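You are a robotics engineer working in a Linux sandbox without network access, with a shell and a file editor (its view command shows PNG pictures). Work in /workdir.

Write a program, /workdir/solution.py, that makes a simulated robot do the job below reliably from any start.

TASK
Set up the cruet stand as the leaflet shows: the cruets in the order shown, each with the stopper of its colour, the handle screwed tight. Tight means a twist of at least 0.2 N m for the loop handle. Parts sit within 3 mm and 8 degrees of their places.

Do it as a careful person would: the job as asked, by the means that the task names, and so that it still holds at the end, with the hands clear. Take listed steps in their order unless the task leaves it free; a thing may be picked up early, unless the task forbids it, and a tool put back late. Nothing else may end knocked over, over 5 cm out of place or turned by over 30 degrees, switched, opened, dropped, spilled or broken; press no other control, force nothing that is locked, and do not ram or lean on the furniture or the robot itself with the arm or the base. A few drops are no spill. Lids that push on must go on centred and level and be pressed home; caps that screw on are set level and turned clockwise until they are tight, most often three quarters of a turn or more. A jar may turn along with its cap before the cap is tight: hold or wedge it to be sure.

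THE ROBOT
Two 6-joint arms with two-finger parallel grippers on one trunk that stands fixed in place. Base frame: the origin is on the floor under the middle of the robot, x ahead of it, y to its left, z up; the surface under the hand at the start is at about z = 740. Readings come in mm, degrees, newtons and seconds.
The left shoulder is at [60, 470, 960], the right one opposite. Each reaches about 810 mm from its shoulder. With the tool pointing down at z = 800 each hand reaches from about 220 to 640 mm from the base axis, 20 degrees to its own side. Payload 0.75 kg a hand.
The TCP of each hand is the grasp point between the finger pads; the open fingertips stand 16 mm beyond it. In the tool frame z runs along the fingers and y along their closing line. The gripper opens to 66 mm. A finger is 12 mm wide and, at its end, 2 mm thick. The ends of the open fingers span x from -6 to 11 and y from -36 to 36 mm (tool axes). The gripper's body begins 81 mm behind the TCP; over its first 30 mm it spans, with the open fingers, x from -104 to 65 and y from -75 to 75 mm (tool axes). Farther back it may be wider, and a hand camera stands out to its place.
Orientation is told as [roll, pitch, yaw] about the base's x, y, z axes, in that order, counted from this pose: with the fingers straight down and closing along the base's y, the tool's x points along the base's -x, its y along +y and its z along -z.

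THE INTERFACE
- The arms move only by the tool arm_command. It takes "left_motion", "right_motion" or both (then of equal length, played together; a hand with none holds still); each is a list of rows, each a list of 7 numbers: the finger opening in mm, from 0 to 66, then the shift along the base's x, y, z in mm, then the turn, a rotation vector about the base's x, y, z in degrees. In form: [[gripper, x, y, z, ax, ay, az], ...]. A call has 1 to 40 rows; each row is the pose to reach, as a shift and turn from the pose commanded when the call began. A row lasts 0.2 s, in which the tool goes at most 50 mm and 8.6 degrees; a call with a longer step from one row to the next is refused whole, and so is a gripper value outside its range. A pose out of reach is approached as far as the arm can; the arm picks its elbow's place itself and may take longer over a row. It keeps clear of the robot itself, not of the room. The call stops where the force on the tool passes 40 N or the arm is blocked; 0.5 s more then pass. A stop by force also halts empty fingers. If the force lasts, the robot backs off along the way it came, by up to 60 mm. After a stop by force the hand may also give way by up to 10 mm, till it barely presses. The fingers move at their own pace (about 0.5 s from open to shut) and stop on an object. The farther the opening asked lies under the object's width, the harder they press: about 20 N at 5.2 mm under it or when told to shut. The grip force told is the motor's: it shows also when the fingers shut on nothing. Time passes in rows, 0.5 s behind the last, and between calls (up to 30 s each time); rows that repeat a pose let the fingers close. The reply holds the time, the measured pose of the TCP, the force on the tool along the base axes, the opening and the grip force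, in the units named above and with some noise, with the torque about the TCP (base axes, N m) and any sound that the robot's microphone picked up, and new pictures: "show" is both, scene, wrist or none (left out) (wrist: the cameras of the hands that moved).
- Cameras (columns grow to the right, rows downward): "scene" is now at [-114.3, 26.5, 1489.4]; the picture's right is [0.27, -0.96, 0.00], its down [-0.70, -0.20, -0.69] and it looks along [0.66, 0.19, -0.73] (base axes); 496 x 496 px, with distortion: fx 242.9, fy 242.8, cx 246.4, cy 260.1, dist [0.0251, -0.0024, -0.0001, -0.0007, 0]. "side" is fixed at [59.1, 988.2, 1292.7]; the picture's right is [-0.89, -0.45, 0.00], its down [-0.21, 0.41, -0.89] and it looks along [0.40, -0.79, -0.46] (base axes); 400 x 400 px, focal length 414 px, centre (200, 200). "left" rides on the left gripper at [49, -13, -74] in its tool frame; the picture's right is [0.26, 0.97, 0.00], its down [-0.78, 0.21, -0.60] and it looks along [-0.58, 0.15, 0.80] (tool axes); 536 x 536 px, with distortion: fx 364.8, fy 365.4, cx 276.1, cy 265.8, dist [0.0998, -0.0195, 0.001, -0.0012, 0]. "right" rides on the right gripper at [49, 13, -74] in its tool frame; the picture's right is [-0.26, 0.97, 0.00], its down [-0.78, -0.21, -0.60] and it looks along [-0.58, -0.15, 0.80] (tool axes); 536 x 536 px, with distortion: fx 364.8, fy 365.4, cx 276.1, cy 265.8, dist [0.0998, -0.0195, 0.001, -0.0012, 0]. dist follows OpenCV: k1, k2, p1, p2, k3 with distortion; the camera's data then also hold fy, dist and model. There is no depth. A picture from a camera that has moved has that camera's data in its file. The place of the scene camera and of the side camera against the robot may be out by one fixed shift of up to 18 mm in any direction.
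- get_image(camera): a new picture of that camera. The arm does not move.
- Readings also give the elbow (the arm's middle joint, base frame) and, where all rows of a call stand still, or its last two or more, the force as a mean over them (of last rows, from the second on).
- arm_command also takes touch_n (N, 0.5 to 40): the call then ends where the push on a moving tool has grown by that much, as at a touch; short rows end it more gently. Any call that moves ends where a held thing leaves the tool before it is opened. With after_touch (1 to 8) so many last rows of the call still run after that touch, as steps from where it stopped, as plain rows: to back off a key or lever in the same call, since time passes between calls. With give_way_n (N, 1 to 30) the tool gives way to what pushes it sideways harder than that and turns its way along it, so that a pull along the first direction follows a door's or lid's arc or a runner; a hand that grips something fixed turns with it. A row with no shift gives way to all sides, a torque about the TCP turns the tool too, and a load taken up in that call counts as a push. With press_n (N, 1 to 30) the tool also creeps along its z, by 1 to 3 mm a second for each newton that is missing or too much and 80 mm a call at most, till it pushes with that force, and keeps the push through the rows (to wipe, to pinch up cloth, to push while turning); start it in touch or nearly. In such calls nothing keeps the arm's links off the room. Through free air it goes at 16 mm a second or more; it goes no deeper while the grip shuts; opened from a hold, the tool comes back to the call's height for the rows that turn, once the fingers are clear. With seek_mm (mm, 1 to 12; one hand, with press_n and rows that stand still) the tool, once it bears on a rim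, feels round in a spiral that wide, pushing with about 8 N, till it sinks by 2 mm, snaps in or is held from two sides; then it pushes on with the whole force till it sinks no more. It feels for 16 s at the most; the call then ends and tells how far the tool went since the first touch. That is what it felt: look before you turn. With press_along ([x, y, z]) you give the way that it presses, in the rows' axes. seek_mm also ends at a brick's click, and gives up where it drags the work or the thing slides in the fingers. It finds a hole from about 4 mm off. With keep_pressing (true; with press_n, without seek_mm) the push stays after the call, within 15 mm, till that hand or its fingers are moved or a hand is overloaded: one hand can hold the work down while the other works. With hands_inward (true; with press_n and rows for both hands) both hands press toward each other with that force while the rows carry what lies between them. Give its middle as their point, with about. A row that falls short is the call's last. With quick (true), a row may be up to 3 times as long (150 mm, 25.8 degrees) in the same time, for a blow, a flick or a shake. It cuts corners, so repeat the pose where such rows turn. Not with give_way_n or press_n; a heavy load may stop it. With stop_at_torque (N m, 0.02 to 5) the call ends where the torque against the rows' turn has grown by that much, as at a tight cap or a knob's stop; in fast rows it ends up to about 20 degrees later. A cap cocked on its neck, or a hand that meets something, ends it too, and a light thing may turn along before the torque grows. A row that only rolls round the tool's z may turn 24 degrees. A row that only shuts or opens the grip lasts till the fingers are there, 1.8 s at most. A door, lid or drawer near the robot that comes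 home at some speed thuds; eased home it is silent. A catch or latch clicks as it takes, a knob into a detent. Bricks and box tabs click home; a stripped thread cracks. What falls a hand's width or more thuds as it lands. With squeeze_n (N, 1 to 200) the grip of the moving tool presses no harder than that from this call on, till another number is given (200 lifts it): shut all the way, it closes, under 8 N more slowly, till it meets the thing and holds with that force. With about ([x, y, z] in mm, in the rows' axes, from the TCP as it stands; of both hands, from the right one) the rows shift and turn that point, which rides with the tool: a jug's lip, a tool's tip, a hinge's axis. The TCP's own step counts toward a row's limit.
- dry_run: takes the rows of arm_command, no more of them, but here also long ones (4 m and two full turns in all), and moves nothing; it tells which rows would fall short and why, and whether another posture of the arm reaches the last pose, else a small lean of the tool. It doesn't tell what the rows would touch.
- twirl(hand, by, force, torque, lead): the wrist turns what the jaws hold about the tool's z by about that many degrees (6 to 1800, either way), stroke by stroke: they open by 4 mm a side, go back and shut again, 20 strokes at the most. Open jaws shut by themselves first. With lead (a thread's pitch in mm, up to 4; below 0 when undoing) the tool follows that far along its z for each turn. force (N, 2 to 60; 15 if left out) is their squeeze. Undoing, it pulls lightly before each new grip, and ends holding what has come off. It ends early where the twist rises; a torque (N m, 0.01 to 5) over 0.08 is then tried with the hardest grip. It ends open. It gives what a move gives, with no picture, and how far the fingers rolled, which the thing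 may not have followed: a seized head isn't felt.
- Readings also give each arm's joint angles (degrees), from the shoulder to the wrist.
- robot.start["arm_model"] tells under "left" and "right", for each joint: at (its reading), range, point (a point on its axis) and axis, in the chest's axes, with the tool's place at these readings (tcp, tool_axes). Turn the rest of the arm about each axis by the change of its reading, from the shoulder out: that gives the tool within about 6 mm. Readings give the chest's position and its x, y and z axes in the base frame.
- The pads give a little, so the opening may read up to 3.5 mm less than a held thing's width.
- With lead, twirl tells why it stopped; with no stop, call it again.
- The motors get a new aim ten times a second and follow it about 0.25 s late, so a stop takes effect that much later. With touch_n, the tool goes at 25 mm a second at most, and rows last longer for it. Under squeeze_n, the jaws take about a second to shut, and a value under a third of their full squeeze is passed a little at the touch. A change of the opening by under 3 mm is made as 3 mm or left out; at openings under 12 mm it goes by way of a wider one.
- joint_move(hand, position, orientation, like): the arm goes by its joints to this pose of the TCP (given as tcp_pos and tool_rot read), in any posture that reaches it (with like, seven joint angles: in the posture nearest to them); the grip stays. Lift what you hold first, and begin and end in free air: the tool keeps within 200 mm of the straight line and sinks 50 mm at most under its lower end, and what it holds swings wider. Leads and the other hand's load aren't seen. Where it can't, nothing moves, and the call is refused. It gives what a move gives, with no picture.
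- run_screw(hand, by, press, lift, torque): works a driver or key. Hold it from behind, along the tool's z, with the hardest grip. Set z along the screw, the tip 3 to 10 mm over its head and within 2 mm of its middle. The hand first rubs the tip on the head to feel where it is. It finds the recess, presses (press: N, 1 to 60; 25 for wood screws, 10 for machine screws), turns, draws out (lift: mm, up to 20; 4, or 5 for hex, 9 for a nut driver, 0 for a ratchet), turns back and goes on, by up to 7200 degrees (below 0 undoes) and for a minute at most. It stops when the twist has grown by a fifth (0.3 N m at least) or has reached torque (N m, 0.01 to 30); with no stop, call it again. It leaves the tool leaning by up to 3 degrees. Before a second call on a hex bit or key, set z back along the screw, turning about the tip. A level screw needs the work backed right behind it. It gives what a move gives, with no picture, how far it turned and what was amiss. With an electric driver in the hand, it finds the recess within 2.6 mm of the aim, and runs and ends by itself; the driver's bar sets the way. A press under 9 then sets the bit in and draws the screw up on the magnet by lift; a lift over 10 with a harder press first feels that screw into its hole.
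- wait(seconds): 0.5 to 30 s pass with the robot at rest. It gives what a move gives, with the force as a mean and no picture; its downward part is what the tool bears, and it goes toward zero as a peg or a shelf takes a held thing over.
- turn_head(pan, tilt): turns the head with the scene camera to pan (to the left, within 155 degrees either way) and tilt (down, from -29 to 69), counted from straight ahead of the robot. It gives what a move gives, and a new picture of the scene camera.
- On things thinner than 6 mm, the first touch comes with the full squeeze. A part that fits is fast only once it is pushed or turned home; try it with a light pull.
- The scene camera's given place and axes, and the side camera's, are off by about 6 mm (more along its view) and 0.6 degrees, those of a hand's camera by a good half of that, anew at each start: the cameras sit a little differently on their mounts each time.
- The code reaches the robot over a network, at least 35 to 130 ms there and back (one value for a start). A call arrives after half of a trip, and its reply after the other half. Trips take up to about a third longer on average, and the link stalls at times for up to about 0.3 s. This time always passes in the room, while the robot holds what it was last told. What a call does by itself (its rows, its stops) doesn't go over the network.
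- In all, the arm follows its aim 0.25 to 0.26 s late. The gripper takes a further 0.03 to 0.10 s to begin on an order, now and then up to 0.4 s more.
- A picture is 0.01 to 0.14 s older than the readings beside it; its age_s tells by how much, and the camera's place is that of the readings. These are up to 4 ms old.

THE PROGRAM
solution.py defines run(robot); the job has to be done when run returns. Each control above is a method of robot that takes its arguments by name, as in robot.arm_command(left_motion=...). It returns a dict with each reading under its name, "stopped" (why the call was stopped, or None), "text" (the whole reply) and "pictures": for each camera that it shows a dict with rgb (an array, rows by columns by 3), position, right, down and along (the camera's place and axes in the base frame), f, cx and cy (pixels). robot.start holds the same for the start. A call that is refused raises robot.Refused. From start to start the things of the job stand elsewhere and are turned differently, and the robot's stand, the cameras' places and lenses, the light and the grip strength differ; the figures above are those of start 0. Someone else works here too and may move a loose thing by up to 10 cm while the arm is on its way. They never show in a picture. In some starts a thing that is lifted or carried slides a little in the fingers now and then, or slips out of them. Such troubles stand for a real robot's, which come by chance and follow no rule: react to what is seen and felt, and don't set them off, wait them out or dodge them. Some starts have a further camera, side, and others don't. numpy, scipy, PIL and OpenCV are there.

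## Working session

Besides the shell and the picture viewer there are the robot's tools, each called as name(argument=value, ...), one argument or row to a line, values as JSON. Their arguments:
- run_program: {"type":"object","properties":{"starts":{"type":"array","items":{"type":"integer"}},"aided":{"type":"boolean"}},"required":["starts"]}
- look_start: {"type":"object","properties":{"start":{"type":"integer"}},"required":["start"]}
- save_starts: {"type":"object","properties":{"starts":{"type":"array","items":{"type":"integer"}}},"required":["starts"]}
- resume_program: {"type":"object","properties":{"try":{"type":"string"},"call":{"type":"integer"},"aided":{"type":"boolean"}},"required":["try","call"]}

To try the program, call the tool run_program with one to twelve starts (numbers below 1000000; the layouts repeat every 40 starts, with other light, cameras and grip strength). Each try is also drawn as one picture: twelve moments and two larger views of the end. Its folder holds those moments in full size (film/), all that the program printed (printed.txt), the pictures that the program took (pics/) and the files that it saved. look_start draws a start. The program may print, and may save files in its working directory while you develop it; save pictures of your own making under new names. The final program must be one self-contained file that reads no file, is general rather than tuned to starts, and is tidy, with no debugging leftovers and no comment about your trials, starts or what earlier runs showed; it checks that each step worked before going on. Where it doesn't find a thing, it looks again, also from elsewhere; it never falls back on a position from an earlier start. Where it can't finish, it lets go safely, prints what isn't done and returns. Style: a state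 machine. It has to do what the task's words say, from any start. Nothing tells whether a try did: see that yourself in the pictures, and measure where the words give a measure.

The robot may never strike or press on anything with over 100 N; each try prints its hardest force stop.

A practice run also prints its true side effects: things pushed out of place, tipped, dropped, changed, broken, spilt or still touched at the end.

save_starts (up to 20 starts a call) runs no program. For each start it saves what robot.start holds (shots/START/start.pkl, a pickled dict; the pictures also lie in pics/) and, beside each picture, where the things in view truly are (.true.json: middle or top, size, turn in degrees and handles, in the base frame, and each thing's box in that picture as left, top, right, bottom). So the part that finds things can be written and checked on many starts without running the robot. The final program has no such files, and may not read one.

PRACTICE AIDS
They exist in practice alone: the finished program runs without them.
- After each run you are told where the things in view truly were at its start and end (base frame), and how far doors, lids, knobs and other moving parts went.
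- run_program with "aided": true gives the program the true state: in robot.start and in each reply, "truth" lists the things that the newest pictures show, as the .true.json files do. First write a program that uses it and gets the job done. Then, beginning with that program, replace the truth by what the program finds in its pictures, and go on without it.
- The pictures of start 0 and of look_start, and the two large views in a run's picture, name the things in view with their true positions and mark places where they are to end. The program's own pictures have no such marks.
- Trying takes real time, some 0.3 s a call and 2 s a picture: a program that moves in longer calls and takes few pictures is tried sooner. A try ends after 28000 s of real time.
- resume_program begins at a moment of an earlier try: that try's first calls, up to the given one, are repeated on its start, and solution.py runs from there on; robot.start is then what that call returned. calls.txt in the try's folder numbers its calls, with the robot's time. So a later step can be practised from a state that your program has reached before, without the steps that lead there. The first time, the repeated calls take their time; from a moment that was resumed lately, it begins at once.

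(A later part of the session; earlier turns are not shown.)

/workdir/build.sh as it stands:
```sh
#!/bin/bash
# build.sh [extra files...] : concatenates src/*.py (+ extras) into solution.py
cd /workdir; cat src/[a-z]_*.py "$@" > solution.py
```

```bash
cd /workdir && cat > pm.py <<'E'
import sys,glob,os,cv2,numpy as np
run,a,b=sys.argv[1],int(sys.argv[2]),int(sys.argv[3]); size=int(sys.argv[4]) if len(sys.argv)>4 else 300
fs=sorted([f for f in glob.glob(f'runs/{run}/pics/*.png') if a<=int(os.path.basename(f).split('_')[0])<=b],key=lambda f:int(os.path.basename(f).split('_')[0]))
ts=[]
for f in fs:
    im=cv2.resize(cv2.imread(f),(size,size),interpolation=cv2.INTER_AREA); cv2.putText(im,os.path.basename(f)[:-4],(4,16),0,.5,(0,255,255),1); ts.append(im)
n=max(1,1500//size)
while len(ts)%n: ts.append(np.zeros_like(ts[0]))
cv2.imwrite('v/a.jpg',np.vstack([np.hstack(ts[i:i+n]) for i in range(0,len(ts),n)]))
E
python3 pm.py 039_start226 147 262 250
```

```text
(no output)
```

View /workdir/v/a.jpg

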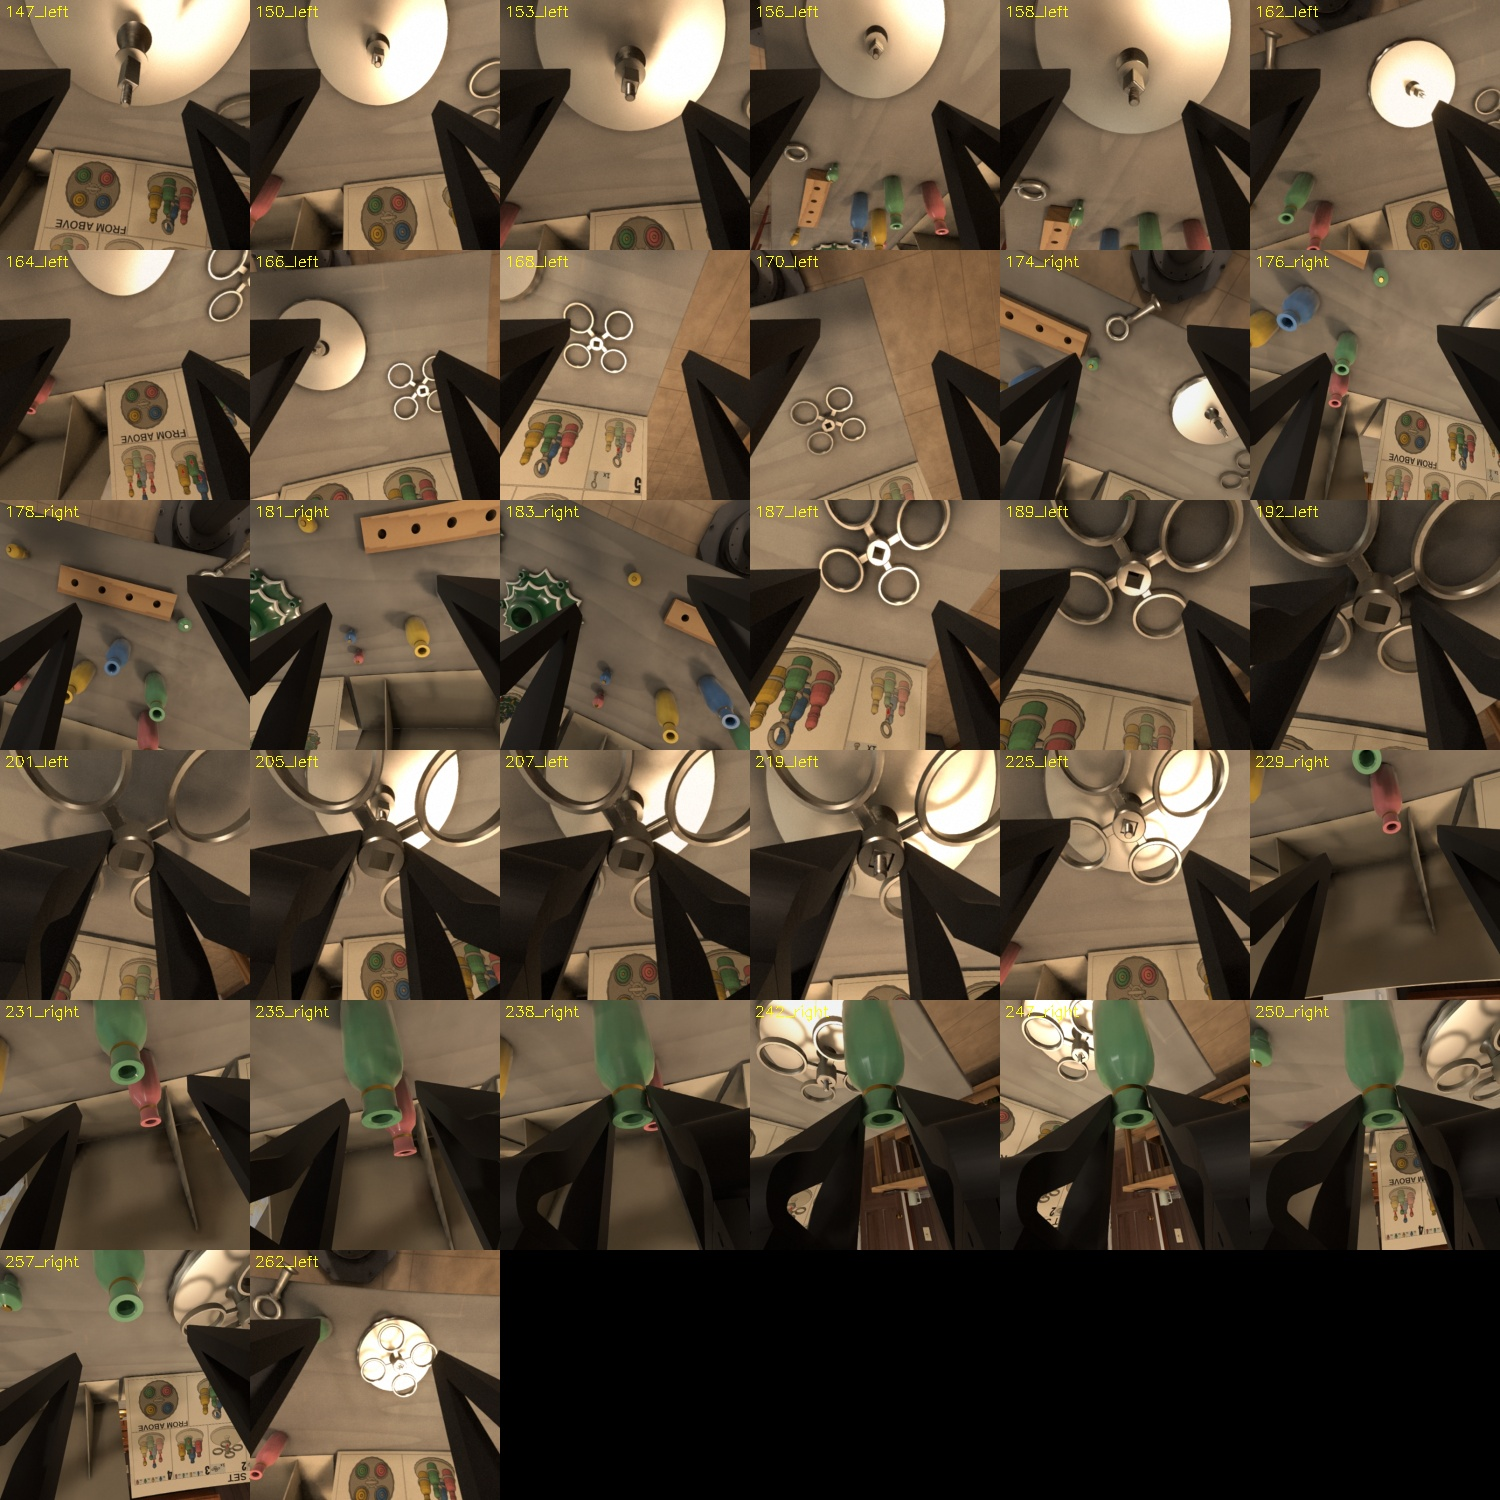

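```bash
cd /workdir && cp solution.py final_038.py && ./build.sh dev.py && cat src/g_find.py
```

```text
# ---------------------------------------------------------------- finding things anywhere in a picture

TINTS = {"blue": (-0.32, 0.37), "yellow": (0.11, -0.65), "green": (-0.38, -0.19), "pink": (0.41, 0.06)}
LYING = {"cruet": (90.0, 18.6), "stopper": (83.0, 7.5), "handle": (96.0, 13.8)}  # lean of the axis, height of the foot


def resting(kind, place, yaw, lying=False):
    """The pose of a thing on the table with its middle over place; lying, its top points along yaw."""
    lean, height = LYING[kind] if lying else (0.0, 0.0)
    R = rot_axis(2, yaw) @ rot_axis(1, lean)
    return Pose([*(place[:2] - R[:2] @ SHAPES[kind].middle), TABLE + height], R)


def is_lying(pose):
    return bool(pose.axis[2] < 0.7)


def at_rest(kind, pose):
    """The pose on the table that is nearest to this one."""
    lying = is_lying(pose)
    return resting(kind, pose(SHAPES[kind].middle), heading(pose.axis if lying else pose.R[:, 0]), lying)


def upright(pose):
    return Pose(pose.p, rot_axis(2, heading(pose.R[:, 0])))


def resting_doubt(kind, pose, shift, turn):
    """The covariance of a pose on the table. A lying stopper may rest on its belly or tip over onto its peg."""
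    lean = 2.5 if is_lying(pose) else 0.3
    tipping = np.r_[0, 0, 0, np.cross(UP, pose.axis)] * (6 if kind == "stopper" else 0)
    return spread([shift, shift, lean], [lean, lean, turn]) + np.outer(tipping, tipping)


def table_grid(step, low=(200, -560), high=(800, 700), height=0.0):
    x, y = np.meshgrid(np.arange(low[0], high[0], step), np.arange(low[1], high[1], step), indexing="ij")
    return np.stack([x, y, np.full(x.shape, TABLE + height)], -1)


def log_colours(view):
    """Each pixel's red and blue against its green, and its brightness, as logarithms."""
    red, green, blue = np.moveaxis(np.log(cv2.GaussianBlur(view.smooth, (0, 0), 1.0) + 6), 2, 0)
    return np.dstack([red - green, blue - green, (red + green + blue) / 3])


def table_colour(view, blockers):
    points = table_grid(8, (350, -400), (580, 400)).reshape(-1, 3)
    pixels = view.project(points[view.clear(points, blockers)])
    return np.median(view.sample(log_colours(view), pixels[None])[0], axis=0)


def colour_mask(view, tints, colour):
    way = unit(TINTS[colour])
    along, across = tints[..., :2] @ way, abs(tints[..., :2] @ [way[1], -way[0]])
    mask = (along > 0.55 * norm(TINTS[colour])) & (across < 0.35 * along + 0.03) & (view.smooth.min(2) < 200)
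    return cv2.morphologyEx(mask.astype(np.uint8), cv2.MORPH_CLOSE, np.ones((5, 5), np.uint8))


def centroid(mask):
    moments = cv2.moments(mask.view(np.uint8))
    return np.array([moments["m10"], moments["m01"]]) / max(moments["m00"], 1)


def find_coloured(view, kind, mask, blockers, wall):
    """Poses, standing or lying, in which a cruet or stopper covers blobs of the mask, each with its overlap."""
    shape, found = SHAPES[kind], []
    open_view = ~view.silhouette(blockers)
    count, labels, stats, centres = cv2.connectedComponentsWithStats(mask & open_view)
    for label in range(1, count):
        middle = view.on_level(centres[label], TABLE + 20)[0]
        scale = view.focal[0] / norm(middle - view.pose.p)
        on_bench = 180 < middle[0] < wall + 2 * shape.middle[2] and -560 < middle[1] < 700
        if not (on_bench and 0.15 < stats[label, 4] / scale ** 2 / shape.area < 2):
            continue
        fits = []
        for lying, yaw in [(False, 0)] + [(True, yaw) for yaw in range(0, 360, 30)]:
            pose, blob = resting(kind, middle, yaw, lying), labels == label
            for _ in range(3):
                cover = view.silhouette([(shape, pose)]) & open_view
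                for other in np.flatnonzero(np.bincount(labels[cover], minlength=count) > stats[:, 4] / 2):
                    blob |= labels == other
                overlap = np.count_nonzero(cover & blob) / np.count_nonzero(cover | blob)
                goal, now = view.on_level([centroid(blob), centroid(cover)], pose(shape.middle)[2])
                pose = pose.shifted(goal - now)
            fits.append((overlap, pose))
        found += [fits[0]] + sorted(fits[1:], key=lambda fit: -fit[0])[:2]
    return [(overlap, pose) for overlap, pose in found if overlap > 0.5 and pose.p[0] < wall]


def find_by_edges(view, kind, blockers, wall, step=1.5):
    """Poses on the table in which the edges of a flat part, seen from above, agree with the picture's."""
    shape, level, found = SHAPES[kind], {"stand": DISC_TOP, "block": BLOCK_HEIGHT}.get(kind, RING_HEIGHT), []
    grid = table_grid(step, high=(wall, 700), height=level)
    pixels = view.project(grid)
    shown = view.inside(pixels) & (view.sample(np.float32(view.silhouette(blockers)), pixels) == 0)
    if not shown.any():
        return []
    box = ndimage.find_objects(shown.astype(int))[0]
    grid, pixels, shown = grid[box], pixels[box], shown[box]
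    maps = [view.scores(pixels, (view.project(grid + direction(22.5 * k)) - pixels)[..., ::-1] * [1, -1]) * shown
            for k in range(8)]
    reach = int(110 / step)
    maps = np.pad([cv2.GaussianBlur(each, (0, 0), 0.8) for each in maps], ((0, 0), (reach, reach), (reach, reach)))
    stances = {"stand": [(0, False)], "frame": [(yaw, False) for yaw in range(0, 90, 6)],
               "block": [(yaw, False) for yaw in range(0, 180, 3)],
               "handle": [(yaw, True) for yaw in range(0, 360, 10)] + [(yaw, False) for yaw in range(0, 180, 20)]}
    for yaw, lying in stances[kind]:
        pose = resting(kind, np.zeros(2), yaw, lying)
        points, tangents, drawn = shape.edges(pose.inverse()(UP * 1e4))
        low = np.flatnonzero(drawn & (abs(pose(points)[:, 2] - TABLE - level) < 6))[::2]
        total = np.zeros(shown.shape, np.float32)
        for point, tangent in zip(pose(points[low]), tangents[low] @ pose.R.T):
            x, y = np.round(point[:2] / step).astype(int) + reach
            total += maps[round(heading(tangent) / 22.5) % 8, x:x + len(total), y:y + len(total[0])]
        best = np.unravel_index(total.argmax(), total.shape)
        found.append((total[best] / (len(low) + 30), pose.shifted(grid[best] * [1, 1, 0])))
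    return sorted(found, key=lambda fit: -fit[0])[:3]


def find_plan_view(masks):
    """The centres, by colour, of four like dots at the corners of a square: the leaflet's view from above."""
    dots = []
    for mask in masks.values():
        _, labels, stats, centres = cv2.connectedComponentsWithStats(ndimage.binary_fill_holes(mask).view(np.uint8))
        dots.append([(centre, area) for centre, (_, _, width, height, area) in zip(centres[1:], stats[1:])
                     if area > 60 and area > 0.6 * width * height and 0.5 < width / height < 2])
    best, least = None, 0.25
    for four in itertools.product(*dots):
        centres, areas = (np.array(column, float) for column in zip(*four))
        order = np.argsort([heading(centre) for centre in centres - centres.mean(0)])
        a, b, c, d = centres[order]
        side = np.sqrt(abs(np.linalg.det([a - c, b - d])) / 2) + 1e-6
        fault = norm(a - b + c - d) / side + np.log(areas).std() / 3 + abs(np.sqrt(areas.mean()) / side - 0.52)
        if fault < least:
            best, least = {list(masks)[k]: centres[k] for k in order}, fault
    return best


CELL = 4.0
MAP = table_grid(CELL)


def cells(points):
    """Indices into a map of the table."""
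    index = np.clip(np.round((points[..., :2] - MAP[0, 0, :2]) / CELL).astype(int), 0, np.array(MAP.shape[:2]) - 1)
    return index[..., 0], index[..., 1]


def relief(shape, pose):
    """A map of how high the shape stands over the table."""
    heights = np.zeros(MAP.shape[:2], np.float32)
    for piece in sorted((pose(piece) for piece in shape.pieces), key=lambda piece: piece[:, 2].max()):
        outline = cv2.convexHull(np.stack(cells(piece)[::-1], 1).astype(np.int32))
        cv2.fillConvexPoly(heights, outline, float(piece[:, 2].max() - TABLE))
    return heights
```

run_program(
  starts=[226],
  aided=true,
)

```text
start 226: the program ran to its end; ended at 1006 s after 624 calls; force stops 0; side effects: none; picture: runs/040_start226/film.png
truly, at the start (base frame, mm): cruet stand middle [501.0, 60.0, 778.0], turned -109.0 degrees; ring frame middle [498.0, 271.0, 751.0], turned -68.0 degrees; pink cruet middle [627.0, -107.0, 785.0], turned 51.0 degrees; pink stopper middle [612.0, -372.0, 759.0], turned -111.0 degrees; green cruet middle [543.0, -115.0, 785.0], turned -80.0 degrees; green stopper middle [417.0, -100.0, 759.0], turned -7.0 degrees; yellow cruet middle [559.0, -253.0, 785.0], turned 93.0 degrees; yellow stopper middle [371.0, -401.0, 759.0], turned 149.0 degrees; blue cruet middle [494.0, -195.0, 785.0], turned -98.0 degrees; blue stopper middle [561.0, -378.0, 759.0], turned 100.0 degrees; loop handle middle [323.0, -68.0, 746.0], turned 55.0 degrees; drilled stopper block middle [395.0, -225.0, 752.0], turned -90.0 degrees
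truly, at the end (base frame, mm): cruet stand middle [420.0, 143.0, 778.0], turned -113.0 degrees; ring frame middle [420.0, 143.0, 793.0], turned -115.0 degrees; pink cruet middle [627.0, -107.0, 785.0], turned 51.0 degrees; pink stopper middle [612.0, -372.0, 759.0], turned -111.0 degrees; green cruet middle [376.0, 126.0, 801.0], turned 19.0 degrees; green stopper middle [417.0, -100.0, 759.0], turned -7.0 degrees; yellow cruet middle [559.0, -253.0, 785.0], turned 93.0 degrees; yellow stopper middle [371.0, -401.0, 759.0], turned 149.0 degrees; blue cruet middle [464.0, 160.0, 801.0], turned -109.0 degrees; blue stopper middle [561.0, -378.0, 759.0], turned 100.0 degrees; loop handle middle [323.0, -68.0, 746.0], turned 55.0 degrees; large tree tier middle [500.0, -540.0, 770.0], turned -79.0 degrees; drilled stopper block middle [395.0, -225.0, 752.0], turned -90.0 degrees; medium tree tier middle [410.0, -700.0, 769.0], turned -79.0 degrees; pointed tree top middle [560.0, -700.0, 771.0], turned -79.0 degrees
No way to go on was found; looking again.
Not done: the yellow cruet is not in its place; the pink cruet is not in its place; the blue stopper is not in its place; the yellow stopper is not in its place; the green stopper is not in its place; the pink stopper is not in its place; the handle is not in its place; the handle is not tight
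calls 624 pics 198 clock 1006 real 499 moves 24 surveys 12
```

```bash
cd /workdir && cut -c1-170 runs/040_start226/trace.txt | head -220
```

```text
2/0 mounts [ 45.4 -12.3 -70.6] [ 50.3  11.5 -75.1]
2/0 -- survey 
23/10    find blue cruet ([ 499.6 -194.8  740. ] False)
23/10    find yellow cruet ([ 563.9 -252.3  740. ] False)
23/10    find green cruet ([ 558.3 -122.8  740. ] False)
23/10    find pink cruet ([ 641.  -115.7  740. ] False)
23/10    find stand ([516.9  52.9 740. ] False)
23/10    find frame ([481.3 242.1 740. ] False)
23/10    find block ([ 408.8 -234.8  740. ] False)
23/10    find blue stopper ([ 571.3 -392.7  740. ] False)
23/10    find yellow stopper ([ 379.8 -410.   740. ] False)
23/10    find green stopper ([ 434.7 -110.8  740. ] False)
23/10    find pink stopper ([ 623.3 -388.2  740. ] False)
23/10    find handle ([307.9 -38.2 753.7] True)
23/10 == MOVE frame left 0 270 cost 10.40 from [481.1 242.  750. ]  to [364. 152. 740.] False T[498, 271] y-68 t0 z740
25/11    find stand ([474.5  36.4 740. ] False)
25/11    sought stand
33/13 -- grip T[498, 271] y-68 t0 z740
33/13    grip frame [ 0.   0.6 -1.1]
37/14 -- carry T[491, 273] y-68 t1 z840
38/14 -- set_down T[383, 171] y-56 t0 z843
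51/16    after T[383, 171] y-56 t0 z740 [365.6 150.5 750. ] False stand T[501, 60] y-109 t0 z740 ([475.4  31.8 740. ] 4.23)
51/16 -- survey 
71/26 == MOVE frame left 0 0 cost 10.31 from [365.1 149.9 750. ]  to [456. 308. 740.] False T[383, 171] y-56 t0 z740
85/29 -- grip T[383, 171] y-56 t0 z740
85/29    grip frame [ 0.2 -0.5 -0.2]
89/30 -- carry T[383, 171] y-56 t1 z841
90/30 -- set_down T[467, 334] y-26 t1 z844
102/32    after T[464, 334] y-26 t0 z740 [455.9 307.4 750. ] False stand T[501, 60] y-109 t0 z740 ([475.3  31.2 740. ] 4.43)
102/32 == MOVE stand left 20 345 cost 1.45 from [475.3  31.3 780. ]  to [398.1 123.2 740. ] False T[501, 60] y-109 t0 z740
109/35 -- grip T[501, 60] y-109 t0 z740
109/35    grip stand [ 0.4 -0.5  0.3]
110/35 -- slide T[501, 60] y-109 t0 z740
119/37    after T[420, 143] y-113 t0 z740 [400.4 120.5 780. ] False stand T[420, 143] y-113 t0 z740 ([400.4 120.5 740. ] 0.00)
119/37 -- study_post 
128/41    missed handle
128/41    missed handle
128/41    find handle False
128/41    lost handle
129/41 -- survey 
150/51    find handle ([311.  -40.4 753.4] True)
150/51 == MOVE frame left 0 0 cost 3.89 from [455.8 307.5 750. ]  to None None T[464, 334] y-26 t0 z740
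161/54 -- grip T[464, 334] y-26 t0 z740
161/54    grip frame [ 0.2  0.4 -0.9]
165/55 -- carry T[459, 335] y-26 t1 z841
166/55 -- insert T[419, 145] y-113 t0 z883
170/57    missed handle
170/57    missed handle
170/57    find handle False
170/57    lost handle
175/57    press frame [ 0.2 -0.4 42.4] [-0.8  3.5 26.4]
177/57    press frame [-0.8  3.5 26.4] [ 0.1  0.4 -0.2]
184/59    after T[420, 144] y-114 t0 z782 [400.  120.3 791.4] True stand T[420, 143] y-113 t0 z740 ([400.  120.2 740. ] 62.18)
184/59 -- survey 
204/69    find handle ([248.6 -50.3 749.9] True)
204/69 == MOVE green cruet right 30 0 cost 2.51 from [ 565.2 -133.7  790. ]  to None None T[543, -115] y-80 t0 z740
221/72 -- grip T[543, -115] y-80 t0 z740
221/72    grip green cruet [0.6 1.1 0.6]
225/73 -- carry T[537, -116] y-80 t2 z841
226/73 -- insert T[327, 111] y-18 t3 z849
228/74    find stand False
228/74    lost stand
228/74 !! SETBACK the stand is not where it was
228/74    after T[323, 116] y-18 t2 z824 None False stand T[420, 143] y-113 t0 z740 None
228/74 -- recover T[323, 116] y-18 t2 z824
232/75 -- carry T[319, 110] y-18 t4 z874
233/75 -- set_down T[317, 22] y27 t0 z842
243/77    missed frame
243/77    missed frame
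244/77    after T[318, 23] y27 t0 z740 [344.2  13.  790. ] False stand T[420, 143] y-113 t0 z740 None
244/77 -- survey 
265/87    find stand ([398.1 119.5 740. ] False)
265/87 == MOVE green cruet left 8 210 cost 0.48 from [344.  13. 790.]  to None None T[318, 23] y27 t0 z740
267/88    missed green cruet
267/88    missed green cruet
267/88    find green cruet False
267/88    lost green cruet
267/88 -- survey 
288/98    missed green cruet
288/98    find green cruet ([289.8   6.6 740. ] False)
288/98 == MOVE green cruet left 8 300 cost 0.40 from [289.8   6.6 790. ]  to None None T[318, 23] y27 t0 z740
296/101    missed green stopper
296/101    missed green stopper
296/101    find green stopper False
296/101    lost green stopper
305/101 -- grip T[318, 23] y27 t0 z740
305/101    grip green cruet [-0.2 -0.8  0.6]
309/102 -- carry T[316, 27] y27 t0 z840
310/102 -- insert T[375, 126] y27 t0 z856
319/104    press green cruet [-0.2 -0.5 37.1] [-2.1  3.6 23.8]
321/104    press green cruet [-2.1  3.6 23.8] [-1.3  0.4  0.4]
328/106    after T[376, 126] y20 t0 z756 [354.2 106.3 805.3] True stand T[420, 143] y-113 t0 z740 ([399.4 120.  740. ] 61.55)
328/106 -- survey 
348/116    find green stopper ([ 437.3 -113.9  740. ] False)
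348/116 == MOVE blue cruet right 48 330 cost 6.78 from [ 511.7 -211.4  790.1]  to None None T[494, -195] y-98 t0 z740
359/119 -- grip T[494, -195] y-98 t0 z740
359/119    grip blue cruet [-1.   0.8 -0.4]
363/120 -- carry T[488, -196] y-97 t1 z841
364/120 -- insert T[412, 143] y8 t2 z850
389/122    press blue cruet [ 1.8  2.4 60.9] [ 2.   2.1 61. ]
390/123 !! SETBACK the blue cruet did not go home
390/123    after T[415, 145] y9 t0 z817 None False stand T[420, 143] y-113 t0 z740 ([399.4 119.9 740. ] 61.60)
390/123 -- recover T[415, 145] y9 t0 z817
394/124 -- carry T[414, 143] y9 t1 z882
395/124 -- insert T[412, 145] y9 t3 z851
420/126    press blue cruet [ 1.9  3.5 61.2] [ 7.8 14.5 60.1]
421/127 !! SETBACK the blue cruet did not go home
421/127    after T[418, 152] y8 t8 z813 None False stand T[420, 143] y-113 t0 z740 ([399.4 119.9 740. ] 61.60)
421/127 -- recover T[418, 152] y8 t8 z813
425/128 -- carry T[419, 150] y8 t8 z875
426/128 -- insert T[415, 148] y22 t1 z857
448/130    press blue cruet [ 3.3  3.2 60.7] [ 3.2  3.4 60.9]
449/131 !! SETBACK the blue cruet did not go home
449/131    after T[417, 149] y22 t4 z815 None False stand T[420, 143] y-113 t0 z740 ([399.4 119.9 740. ] 61.60)
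449/131 -- recover T[417, 149] y22 t4 z815
453/132 -- carry T[418, 149] y22 t4 z877
454/132 -- set_down T[480, -36] y-82 t2 z839
464/134    after T[481, -33] y-82 t0 z740 [505.4 -50.  789.9] False stand T[420, 143] y-113 t0 z740 ([399.3 119.8 740. ] 61.59)
464/134 -- survey 
485/144 == MOVE blue cruet left 40 315 cost 3.64 from [505.2 -49.9 790. ]  to None None T[481, -33] y-82 t0 z740
487/145    missed pink cruet
487/145    missed pink cruet
487/145    find pink cruet ([ 587.7 -141.8  740. ] False)
487/145    sought pink cruet
489/146    missed blue cruet
489/146    missed blue cruet
489/146    find blue cruet False
489/146    lost blue cruet
489/146 -- withdraw T[481, -33] y-82 t0 z740
490/146 -- survey 
511/156    missed blue cruet
511/156    missed blue cruet
511/156    find blue cruet ([448.4 -59.7 740. ] False)
511/156 == MOVE blue cruet left 30 300 cost 2.25 from [448.4 -59.7 790. ]  to None None T[481, -33] y-82 t0 z740
516/158    missed green stopper
516/158    missed green stopper
516/158    find green stopper False
516/158    lost green stopper
525/159 -- grip T[481, -33] y-82 t0 z740
525/159    grip blue cruet [ 0.1 -1.  -0.3]
528/160    missed block
528/160    missed block
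528/160    find block False
528/160    lost block
529/160 -- carry T[478, -28] y-81 t1 z842
530/160 -- insert T[464, 158] y-109 t1 z858
541/162    press blue cruet [ 0.3 -0.5 37.6] [ 0.2  1.3 26.6]
543/162    press blue cruet [ 0.2  1.3 26.6] [1.2 0.2 0.7]
550/164    after T[464, 160] y-109 t0 z756 [444.6 133.3 805.2] True stand T[420, 143] y-113 t0 z740 ([399.7 119.3 740. ] 61.22)
550/164 -- survey 
570/174    find block ([ 410.1 -238.4  740. ] False)
570/174    find green stopper ([ 437.  -114.9  740. ] False)
570/174 == MOVE pink cruet right 48 345 cost 7.87 from [ 587.5 -142.4  790. ]  to None None T[627, -107] y51 t0 z740
574/176    missed pink cruet
574/176    missed pink cruet
574/176    find pink cruet False
574/176    lost pink cruet
574/176 -- withdraw T[627, -107] y51 t0 z740
575/176 -- survey 
596/186    find pink cruet False
596/186 -- survey 
617/196    find pink cruet ([ 587.2 -141.3  740. ] False)
617/196 == MOVE pink cruet right 30 0 cost 7.67 from [ 587.3 -141.3  790. ]  to [364. -20. 740.] False T[627, -107] y51 t0 z740
621/198    missed pink cruet
621/198    missed pink cruet
621/198    find pink cruet False
621/198    lost pink cruet
621/198 -- withdraw T[627, -107] y51 t0 z740
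622/198 -- survey 
622/198 -- finish 
```

```bash
cd /workdir && cat src/f_world.py; cat src/e_arm.py
```

```text
# ---------------------------------------------------------------- what is known of the things and the arms' errors

JOINT_OFFSETS = np.array([0.8, 0.8, 0.9, 2.5, 1.3, 1.5])
LOCAL_ERRORS = np.array([0.12, 0.2, 0.2, 0.25, 0.25, 0.3])


class Thing:
    """A part of the set. It has a pose while it is known to rest somewhere, and a grip while a hand holds it."""

    def __init__(self, kind, colour=None):
        self.kind, self.colour, self.shape = kind, colour, SHAPES[kind]
        self.name = "%s %s" % (colour, kind) if colour else kind
        self.pose = self.grip = None
        self.seated, self.false_places, self.failed_holds = False, [], collections.Counter()

    @property
    def middle(self):
        return self.pose(self.shape.middle)


class World:
    """A Kalman filter over the poses of the things and the joint errors of both arms."""

    def __init__(self, arms, things):
        self.arms, self.things = arms, things
        self.block = {arm: np.arange(12) + 12 * k for k, arm in enumerate(arms)}
        self.block.update({thing: np.arange(6) + 12 * len(arms) + 6 * k for k, thing in enumerate(things)})
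        arm_errors = np.tile(np.r_[JOINT_OFFSETS, LOCAL_ERRORS], len(arms))
        self.covariance = np.diag(np.r_[arm_errors, np.ones(6 * len(things))] ** 2)

    def put(self, thing, pose, covariance):
        block = self.block[thing]
        self.covariance[block], self.covariance[:, block] = 0, 0
        self.covariance[np.ix_(block, block)] = covariance
        thing.pose = pose

    def loosen(self, things, shift, turn, height=0.0):
        """These things may have slid together over the table."""
        rates = np.zeros((len(self.covariance), 3))
        for thing in things:
            x, y, _ = np.radians(turn) * (thing.middle - things[0].pose.p)
            rates[self.block[thing][[0, 1, 5]]] = [[shift, 0, -y], [0, shift, x], [0, 0, turn]]
            self.covariance[self.block[thing][2], self.block[thing][2]] += height ** 2
        self.covariance += rates @ rates.T

    def enter(self, shot):
        """Turns to a picture: what was learnt of the arm's local error elsewhere fades."""
        arm = shot.arm
        block, kept = self.block[arm][6:], arm.memory(shot.reading)
        self.covariance[block] *= kept
        self.covariance[:, block] *= kept
        self.covariance[block, block] += (1 - kept ** 2) * LOCAL_ERRORS ** 2
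        arm.local, arm.anchor = arm.local * kept, shot.reading
        shot.locate()

    def rates(self, shot, thing):
        """How each error moves the thing as the camera sees it."""
        points, axes, _ = shot.arm.chain.links(shot.angles)
        joints = np.r_[np.radians(np.cross(axes, thing.middle - points)).T, axes.T]
        rates = np.zeros((6, len(self.covariance)))
        rates[:, self.block[shot.arm]], rates[:, self.block[thing]] = np.tile(-joints, 2), np.eye(6)
        return rates

    def doubt(self, shot, thing):
        rates = self.rates(shot, thing)
        return rates @ self.covariance @ rates.T + spread(0.5, 0.5)

    def learn(self, shot, thing, sighting):
        """Takes a sighting in, unless it is at odds with what is known."""
        sight = sighting.pose(thing.shape.middle) - shot.pose.p
        noise = np.linalg.inv(sighting.information + np.linalg.inv(spread(30, 30)))
        miss = pose_change(thing.pose, sighting.pose, thing.shape) + noise @ sighting.pull
        noise += spread(0.15 + 0.001 * norm(sight), 0.5)
        noise[:3, :3] += np.outer(sight, sight) * (0.008 + 0.4 / thing.shape.area ** 0.5 * norm(sight) / 200) ** 2
        rates = self.rates(shot, thing)
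        weight = np.linalg.inv(rates @ self.covariance @ rates.T + noise)
        if miss @ weight @ miss > 30:
            return False
        gain = self.covariance @ rates.T @ weight
        change = gain @ miss
        self.covariance -= gain @ rates @ self.covariance
        self.covariance = (self.covariance + self.covariance.T) / 2
        for arm in self.arms:
            arm.offset, arm.local = arm.offset + change[self.block[arm][:6]], arm.local + change[self.block[arm][6:]]
        for each in self.things:
            if each.pose:
                each.pose = changed_pose(each.pose, change[self.block[each]], each.shape)
        shot.locate()
        return True

    def blockers(self, shot, *apart):
        """The fingers and all things, but for those named, as (shape, pose) pairs."""
        placed = [(thing.shape, thing.pose) for thing in self.things if thing.pose and thing not in apart]
        held = [(thing.shape, shot.tool @ thing.grip) for thing in [shot.arm.held] if thing and thing not in apart]
        return [(make_fingers(shot.width, 0.6), shot.tool)] + held + placed

    def sight(self, shot, thing):
        """Fits a thing near where it is thought to be."""
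        doubt, blockers = self.doubt(shot, thing), self.blockers(shot, thing)
        pose = shot.slide(thing.shape, thing.pose, 3 * np.sqrt(np.linalg.eigvalsh(doubt[:3, :3])[-1]), blockers)
        return shot.fit(thing.shape, thing.pose, doubt, blockers, pose)


# ---------------------------------------------------------------- moving an arm

REVERSAL = np.array([0.05, 0.1, 1.0, 0.03, 0.03, 0.03])  # over so many degrees a joint's friction turns round


class Setback(Exception):
    """A step did not work out; the job looks again and goes on."""


class Arm:
    """One arm. Its joints read wrong by an offset, and by a small part that holds only near one posture."""

    def __init__(self, robot, side):
        self.robot, self.side, self.chain = robot, side, Chain(side)
        self.read(robot.start)
        self.offset, self.local, self.anchor = np.zeros(6), np.zeros(6), self.reading
        self.relax()
        self.opening, self.held = 66.0, None
        self.mount = find_mount(robot.start["pictures"][side], self.pose, self.width)

    def read(self, reply):
        """Takes in a reply. The tool's pose gives the joint angles more finely than they are told."""
        turn = Rotation.from_euler("xyz", reply[self.side + "_tool_rot"], degrees=True).as_matrix()
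        coarse = np.array(reply[self.side + "_joint angles"])[[0, 1, 3, 4, 5, 6]]
        fine = self.chain.inverse(Pose(reply[self.side + "_tcp_pos"], turn @ TOOL_DOWN), coarse)
        self.reading = coarse if fine is None or abs(fine - coarse).max() > 0.5 else fine
        self.reply, self.width = reply, reply[self.side + "_gripper_width"]
        self.moment = np.array(reply[self.side + "_moment"])

    def memory(self, reading):
        return np.exp(-abs(reading - self.anchor).max() / 30)

    def corrected(self, reading):
        return reading + self.offset + self.local * self.memory(reading)

    @property
    def angles(self):
        return self.corrected(self.reading)

    @property
    def pose(self):
        return self.chain.forward(self.angles)

    @property
    def wound(self):
        """How far the last joint is turned clockwise."""
        return self.chain.sign * self.angles[5]

    def lead(self, angles, way):
        """By how much the commands lead the joints against friction and weight; way is 1 forward, -1 backward."""
        points, _, pose = self.chain.links(angles)
        masses = np.array([points[2], points[3], points[3] + 110 * pose.axis]) - points[0]
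        weight = masses @ direction(self.chain.sign * angles[0]) @ [0.5, 0.4, 1.0]
        backward = np.array([-0.15, -0.3 - 0.0026 * weight, -0.62, -0.2, -0.34, -0.08])
        forward = np.array([0.15, -0.1, 0.03, 0.17, 0.24, 0.16])
        return (forward + backward + way * (forward - backward)) / 2

    def play(self, rows, **options):
        """One call of arm_command. Tells why it was stopped, if it was."""
        try:
            self.read(self.robot.arm_command(**{self.side + "_motion": rows}, **options))
        except self.robot.Refused as refusal:
            raise Setback("a move was refused: %s" % refusal) from refusal
        return self.reply["stopped"]

    def follow(self, path, **options):
        """Plays true joint angles, a row each. Tells why it was stopped, if it was."""
        error, previous, surplus = self.angles - self.reading, self.angles, self.surplus
        poses = [self.chain.forward(self.command)]
        for angles in path:
            step, previous = angles - previous, angles
            way = np.clip(self.way + step / REVERSAL, -1, 1)
            self.way, surplus = way, surplus * np.exp(-abs(step) / 8) * (way * self.way >= 0)
            self.command = angles - error + self.lead(angles, self.way) + surplus
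            last, pose = poses[-1], self.chain.forward(self.command)
            parts = int(max(norm(pose.p - last.p) / 48, last.angle_to(pose) / 8.3)) + 1
            poses += [last.toward(pose, part / parts) for part in range(1, parts + 1)]
        for first in range(0, len(poses) - 1, 40):
            rows = [[float(v) for v in (self.opening, *(pose.p - poses[first].p), *rotvec(pose.R @ poses[first].R.T))]
                    for pose in poses[first + 1:first + 41]]
            if self.play(rows, **options):
                break
        self.surplus = np.clip(self.command - self.reading - self.lead(self.angles, self.way), -2, 2)
        stopped = self.reply["stopped"]
        if stopped or "press_n" in options:
            self.relax()
        return stopped

    def solve(self, pose, near=None):
        angles = self.chain.inverse(pose, self.angles if near is None else near)
        if angles is None:
            raise Setback("a pose is out of reach")
        return angles

    def line(self, target, step):
        """Joint angles along the straight way to a pose, slowing toward its end."""
        start, path = self.pose, [self.angles]
        count = int(max(norm(target.p - start.p) / step, start.angle_to(target) / 6)) + 2
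        for share in 1 - (1 - np.arange(1, count + 1) / count) ** 1.5:
            path.append(self.solve(start.toward(target, share), path[-1]))
        return path[1:]

    def run(self, path):
        stopped = self.follow(path)
        if stopped:
            raise Setback("the %s arm was stopped: %s" % (self.side, stopped))
        if norm(self.chain.forward(path[-1]).p - self.pose.p) > 30:
            self.relax()
            raise Setback("the %s arm did not get there" % self.side)

    def go(self, target, step=25):
        self.run(self.line(target, step))

    def arc(self, goal, bulge=np.zeros(3)):
        """Joint angles on the way to these, all joints in step, with the middle shifted by bulge. None out of reach."""
        start, path = self.angles, []
        length = norm(self.chain.forward(goal).p - self.pose.p) + 2 * norm(bulge)
        count = int(max(length / 32, abs(goal - start).max() / 5.5)) + 3
        for phase in np.pi * np.arange(1, count + 1) / count:
            angles = start + (goal - start) * (1 - np.cos(phase)) / 2
            if bulge.any():
                angles = self.chain.inverse(self.chain.forward(angles).shifted(bulge * np.sin(phase)), angles)
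                if angles is None or angles[4] < 12 or ((angles < JOINT_LOW + 4) | (angles > JOINT_HIGH - 4)).any():
                    return None
            path.append(angles)
        return path

    def roll(self, angle, step):
        """Joint angles that turn the tool clockwise about its own axis by the last joint alone."""
        shares = np.linspace(0, 1, int(abs(angle) / step) + 1)[1:]
        return [self.angles + [0, 0, 0, 0, 0, self.chain.sign * angle * share] for share in shares]

    def carrying(self, point, shift, level=False):
        """Joint angles that shift a point of the tool by the large joints alone, since the wrist sticks and slips.

        A level shift leaves the height free and spares the shoulder, which has the most play."""
        angles, goal = self.angles, self.pose(point) + shift
        joints, ways = ([0, 2], [0, 1]) if level else ([0, 1, 2], [0, 1, 2])
        for _ in range(3):
            points, axes, pose = self.chain.links(angles)
            rates = np.radians(np.cross(axes, pose(point) - points))[np.ix_(joints, ways)]
            miss = (goal - pose(point))[ways]
            angles[joints] += np.linalg.solve(rates @ rates.T + 0.01 * np.eye(len(joints)), rates @ miss)
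        return angles

    def sinking(self, point, depth):
        """Joint angles that lower a point of the tool with the wrist at rest, so that the point strays the least."""
        return [self.carrying(point, -way * UP) for way in np.linspace(0, depth, 7)[1:]]

    def settle(self, target, point=(0, 0, 0), within=0.6, height_within=2.5, leeway=0.0, tries=8):
        """Works a point of the tool to where it is when the tool has the target pose, always coming from above.

        Each time it has sunk too far, it starts again from higher up, and may end higher by leeway."""
        for _ in range(2):
            if self.pose.angle_to(target) > 1.5:
                self.run([self.solve(target)] * 2)
        sunk = 0
        for _ in range(tries):
            miss = target(point) - self.pose(point)
            if miss[2] > height_within:
                self.run([self.carrying(point, miss + min(12 + 7 * sunk, 26) * UP)] * 2)
                miss, sunk = target(point) - self.pose(point), sunk + 1
            level = -height_within - sunk * leeway < miss[2] < height_within
            if level and norm(miss[:2]) < within:
                break
            share = 0.8 if self.way[1] > 0 else 0.45  # a shoulder that turns round runs on by some millimetres
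            self.run([self.carrying(point, miss * [1, 1, share], level)] * 2)

    def relax(self):
        """Sets the command to where the arm is, so that it neither pushes nor springs."""
        position, turn, like = (self.reply[self.side + key] for key in ("_tcp_pos", "_tool_rot", "_joint angles"))
        self.command, self.way, self.surplus = self.reading, np.zeros(6), np.zeros(6)
        with contextlib.suppress(self.robot.Refused):
            self.read(self.robot.joint_move(hand=self.side, position=position, orientation=turn, like=like))

    def feel_for_hole(self):
        """Feels round with the held thing until it sinks in."""
        self.relax()
        self.play([[self.opening, 0, 0, 0, 0, 0, 0]] * 3, press_n=8, seek_mm=5)
        self.relax()

    def set_opening(self, opening):
        self.opening = opening
        self.follow([self.angles] * 3)

    def take_picture(self):
        stopped = self.follow([self.angles], show="wrist")
        return Shot(self, (self.robot.get_image(camera=self.side) if stopped else self.reply)["pictures"][self.side])


class Shot(View):
    """A picture of a hand's camera. Its pose follows what is learnt of the arm's errors, also later on."""

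    def __init__(self, arm, picture):
        super().__init__(picture)
        self.arm, self.reading, self.width = arm, arm.reading, arm.width
        self.tints, self.verdicts, self.shows_stand = None, {}, False
        self.locate()

    def locate(self):
        self.angles = self.arm.corrected(self.reading)
        self.tool = self.arm.chain.forward(self.angles)
        self.pose = self.tool @ self.arm.mount
```

```bash
cd /workdir && cat src/d_view.py; cat t54.py; cat lib.py
```

```text
# ---------------------------------------------------------------- pictures, and fitting shapes to them

def spread(shift, turn):
    """A covariance of a pose from its standard deviations in mm and degrees."""
    return np.diag(np.r_[np.ones(3) * shift, np.ones(3) * turn] ** 2)


def pose_change(old, new, shape):
    return np.r_[new(shape.middle) - old(shape.middle), rotvec(new.R @ old.R.T)]


def changed_pose(pose, change, shape):
    return pose.turned(rot(change[3:]), pose(shape.middle)).shifted(change[:3])


class Sighting:
    """A shape fitted to a picture: its pose, what the edges alone say of it, and how well they bear it out."""

    def __init__(self, pose, information=np.zeros((6, 6)), pull=np.zeros(6), match=0.0, share=0.0, count=0):
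        self.pose, self.information, self.pull = pose, information, pull
        self.match, self.share, self.count = match, share, count


class View:
    """One picture with its camera. Blockers are the (shape, pose) pairs that may hide what is looked for."""

    def __init__(self, picture, pose=None):
        u, _, vt = np.linalg.svd(np.array([picture["right"], picture["down"], picture["along"]], float).T)
        self.pose = pose or Pose(picture["position"], u @ vt)
        self.focal = np.array([picture["f"], picture.get("fy", picture["f"])])
        self.centre = np.array([picture["cx"], picture["cy"]])
        self.dist = np.array(picture.get("dist", np.zeros(5)), float)
        self.rgb = picture["rgb"]
        self.size = self.rgb.shape[0]
        self.smooth = cv2.GaussianBlur(self.rgb.astype(np.float32), (0, 0), 0.7)
        soft = cv2.GaussianBlur(self.smooth, (0, 0), 0.8)
        gx, gy = cv2.Sobel(soft, -1, 1, 0) / 8, cv2.Sobel(soft, -1, 0, 1) / 8
        xx, xy, yy = (gx * gx).mean(2), (gx * gy).mean(2), (gy * gy).mean(2)
        self.grain = 3 * np.sqrt(np.percentile(xx + yy, 25)) + 0.3
        self.edge_maps = np.zeros((8, self.size, self.size), np.float32)
        for k in range(8):
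            c, s = np.cos(k * np.pi / 8), np.sin(k * np.pi / 8)
            across = np.maximum(c * c * xx + 2 * c * s * xy + s * s * yy, 0)
            contrast = np.sqrt(across) - np.sqrt(np.maximum(xx + yy - across, 0))
            self.edge_maps[k] = cv2.GaussianBlur(contrast / (np.sqrt(xx + yy) + self.grain), (0, 0), 1.0)

    def project(self, points):
        local = (np.asarray(points, float) - self.pose.p) @ self.pose.R
        depth = np.maximum(local[..., 2], 1e-3)
        x, y = np.clip(local[..., 0] / depth, -1.6, 1.6), np.clip(local[..., 1] / depth, -1.6, 1.6)
        k1, k2, p1, p2, _ = self.dist
        r2 = x * x + y * y
        gain = 1 + k1 * r2 + k2 * r2 * r2
        return np.stack([x * gain + 2 * p1 * x * y + p2 * (r2 + 2 * x * x),
                         y * gain + p1 * (r2 + 2 * y * y) + 2 * p2 * x * y], -1) * self.focal + self.centre

    def rays(self, pixels):
        matrix = np.array([[self.focal[0], 0, self.centre[0]], [0, self.focal[1], self.centre[1]], [0, 0, 1]])
        xy = cv2.undistortPoints(np.array(pixels, float).reshape(-1, 1, 2), matrix, self.dist)[:, 0]
        return unit(np.c_[xy, np.ones(len(xy))] @ self.pose.R.T)

    def on_level(self, pixels, height):
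        rays = self.rays(pixels)
        return self.pose.p + rays * (height - self.pose.p[2]) / np.minimum(rays[:, 2:], -1e-3)

    def inside(self, pixels, border=4):
        return ((pixels >= border) & (pixels <= self.size - 1 - border)).all(-1)

    def sample(self, image, pixels):
        return cv2.remap(image, pixels.astype(np.float32), None, cv2.INTER_LINEAR, borderMode=cv2.BORDER_REPLICATE)

    def clear(self, points, blockers):
        """Which points the camera sees."""
        seen = self.inside(self.project(points))
        for shape, pose in blockers:
            if seen.any():
                back = pose.inverse()
                seen[seen] = ~shape.hides(back(self.pose.p), back(points[seen]))
        return seen

    def silhouette(self, bodies):
        """The pixels that these (shape, pose) pairs cover, holes and all."""
        mask = np.zeros((self.size, self.size), np.uint8)
        for shape, pose in bodies:
            pixels = np.round(self.project(pose(np.concatenate(shape.pieces))) * 8).astype(np.int32)
            for piece in np.split(pixels, np.cumsum([len(piece) for piece in shape.pieces])[:-1]):
                cv2.fillConvexPoly(mask, cv2.convexHull(piece), 1, shift=3)
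        return mask.astype(bool)

    def contour(self, shape, pose, blockers):
        """The edge points that show, their pixels and normals in the picture, and their share of all edges."""
        eye = pose.inverse()(self.pose.p)
        points, tangents, drawn = shape.edges(eye)
        drawn[drawn] = ~shape.hides(eye, points[drawn])
        points, tangents = pose(points[drawn]), tangents[drawn] @ pose.R.T
        seen = self.clear(points, blockers)
        pixels = self.project(points[seen])
        along = self.project(points[seen] + 0.1 * tangents[seen]) - pixels
        return points[seen], pixels, unit(along[:, ::-1] * [1, -1]), seen.sum() / max(len(seen), 1)

    def scores(self, pixels, normals):
        """How clearly an edge with that normal runs through each pixel, from -1 to 1."""
        bins = np.round(np.arctan2(normals[..., 1], normals[..., 0]) / np.pi * 8).astype(int) % 8
        cells = np.clip(np.round(pixels).astype(int), 0, self.size - 1)
        return self.edge_maps[bins, cells[..., 1], cells[..., 0]]

    def slide(self, shape, pose, reach, blockers):
        """The pose moved across the picture, by up to reach mm, to where the most edges agree."""
        points, pixels, normals, _ = self.contour(shape, pose, blockers)
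        if len(points) < 10:
            return pose
        middle = points.mean(0)
        radius = int(np.clip(reach * self.focal[0] / norm(middle - self.pose.p), 2, 80))
        maps = np.pad(self.edge_maps, ((0, 0), (radius, radius), (radius, radius)))
        bins = np.round(np.arctan2(normals[:, 1], normals[:, 0]) / np.pi * 8).astype(int) % 8
        steps = np.arange(-radius, radius + 1)
        total = -0.04 * len(points) * (steps[:, None] ** 2 + steps ** 2) / radius ** 2
        for (x, y), k in zip(np.round(pixels).astype(int), bins):
            total += maps[k, y:y + len(steps), x:x + len(steps)]
        y, x = np.unravel_index(total.argmax(), total.shape)
        pixel = self.project(middle)
        return pose.turned(swing(*self.rays([pixel, pixel + [steps[x], steps[y]]])), self.pose.p)

    def crossings(self, pixels, normals, length):
        """Where edges cross each normal within length pixels, and a weight for each."""
        steps = np.arange(-length - 1.5, length + 1.6, 0.5)
        line = pixels[:, None] + steps[None, :, None] * normals[:, None]
        beside = (normals[:, ::-1] * [1, -1])[:, None]
        profile = np.mean([self.sample(self.smooth, line + a * beside) for a in (-1.2, 0, 1.2)], axis=0)
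        slope = np.sqrt(((profile[:, 2:] - profile[:, :-2]) ** 2).mean(2))
        slope = ndimage.convolve1d(slope, [0.25, 0.5, 0.25], axis=1)
        a, b, c = slope[:, :-2], slope[:, 1:-1], slope[:, 2:]
        places = steps[2:-2] + 0.25 * np.clip((a - c) / np.minimum(a - 2 * b + c, -1e-6), -1, 1)
        strength = b * b / (b * b + self.grain ** 2) * np.sqrt(b / (b.max(1, keepdims=True) + 1e-6))
        return places, strength * ((b > a) & (b >= c))

    def fit(self, shape, expected, covariance, blockers, pose=None, lengths=(7, 4, 2.5)):
        """Refines a pose on the picture's edges, held to the expected pose as firmly as the covariance says."""
        pose, prior = pose or expected, np.linalg.inv(covariance)
        for length in lengths:
            points, pixels, normals, _ = self.contour(shape, pose, blockers)
            if len(points) < 10:
                return Sighting(expected)
            places, strength = self.crossings(pixels, normals, length)
            rates = np.stack([((self.project(points + 0.1 * e) - pixels) * normals).sum(1) * 10 for e in np.eye(3)], 1)
            rates = np.c_[rates, np.radians(np.cross(points - pose(shape.middle), rates))]
            worth = min(1.0, 180 / norm(points.mean(0) - self.pose.p)) / 3
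            so_far, change = pose_change(expected, pose, shape), np.zeros(6)
            for width in np.geomspace(length / 2, max(length / 6, 0.6), 8):
                votes = strength * np.exp(-0.5 * ((places - (rates @ change)[:, None]) / width) ** 2)
                weighted = rates.T * worth * votes.sum(1) / (votes.sum(1) + 0.15)
                information, pull = weighted @ rates, weighted @ ((votes * places).sum(1) / (votes.sum(1) + 1e-9))
                change = np.linalg.solve(information + prior, pull - prior @ so_far)
            pose = changed_pose(pose, change, shape)
        points, pixels, normals, share = self.contour(shape, pose, blockers)
        match = float(self.scores(pixels, normals).sum() / (len(points) + 5))
        return Sighting(pose, information, pull - information @ change, match, share, len(points))


def find_mount(picture, tool, opening):
    """The hand camera's pose in the tool's frame, from where the open fingers show."""
    view, fingers = View(picture), make_fingers(opening)
    view.pose = tool.inverse() @ view.pose
    points, _, normals, _ = view.contour(fingers, Pose(), [])
    near_tip = points[:, 2] > -15
    steps = np.arange(-13, 13.1, 1.3)
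    shifts = np.array(list(itertools.product(steps, repeat=3)))
    scores = view.scores(view.project(points[near_tip] + shifts[:, None]), normals[near_tip][None]).mean(1)
    best = Pose(shifts[np.argmax(scores - 0.0003 * (shifts ** 2).sum(1))])
    sighting = view.fit(fingers, Pose(), spread(3.5, 0.3), [], best, lengths=(10, 6, 4, 3))
    return sighting.pose.inverse() @ view.pose
from vw import *
G=LOG('037_start83')
for n in(62,64,68,76):
    sc,shot,things=rebuild(G,G['by'][n]); t=things['frame']; a=t.pose.p; sc.check_stance(shot,t); print(n,a.round(),t.pose.p.round(),shot.verdicts.get(t))
import glob as _g
for _f in sorted(_g.glob('/workdir/src/[a-z]_*.py')): exec(compile(open(_f).read(),_f,'exec'))
from lg import *
from tru import *
def tool_of(r,side): return Pose(r[side+'_tcp_pos'],Rotation.from_euler('xyz',r[side+'_tool_rot'],degrees=True).as_matrix()@TOOL_DOWN)
def draw(v,im,shape,pose,blockers=(),col=(0,255,0),scale=1,org=(0,0)):
    for p in v.contour(shape,pose,blockers)[1]: cv2.circle(im,tuple(np.round(((p-org+.5)*scale-.5)*4).astype(int)),3,col,-1,cv2.LINE_AA,2)
```

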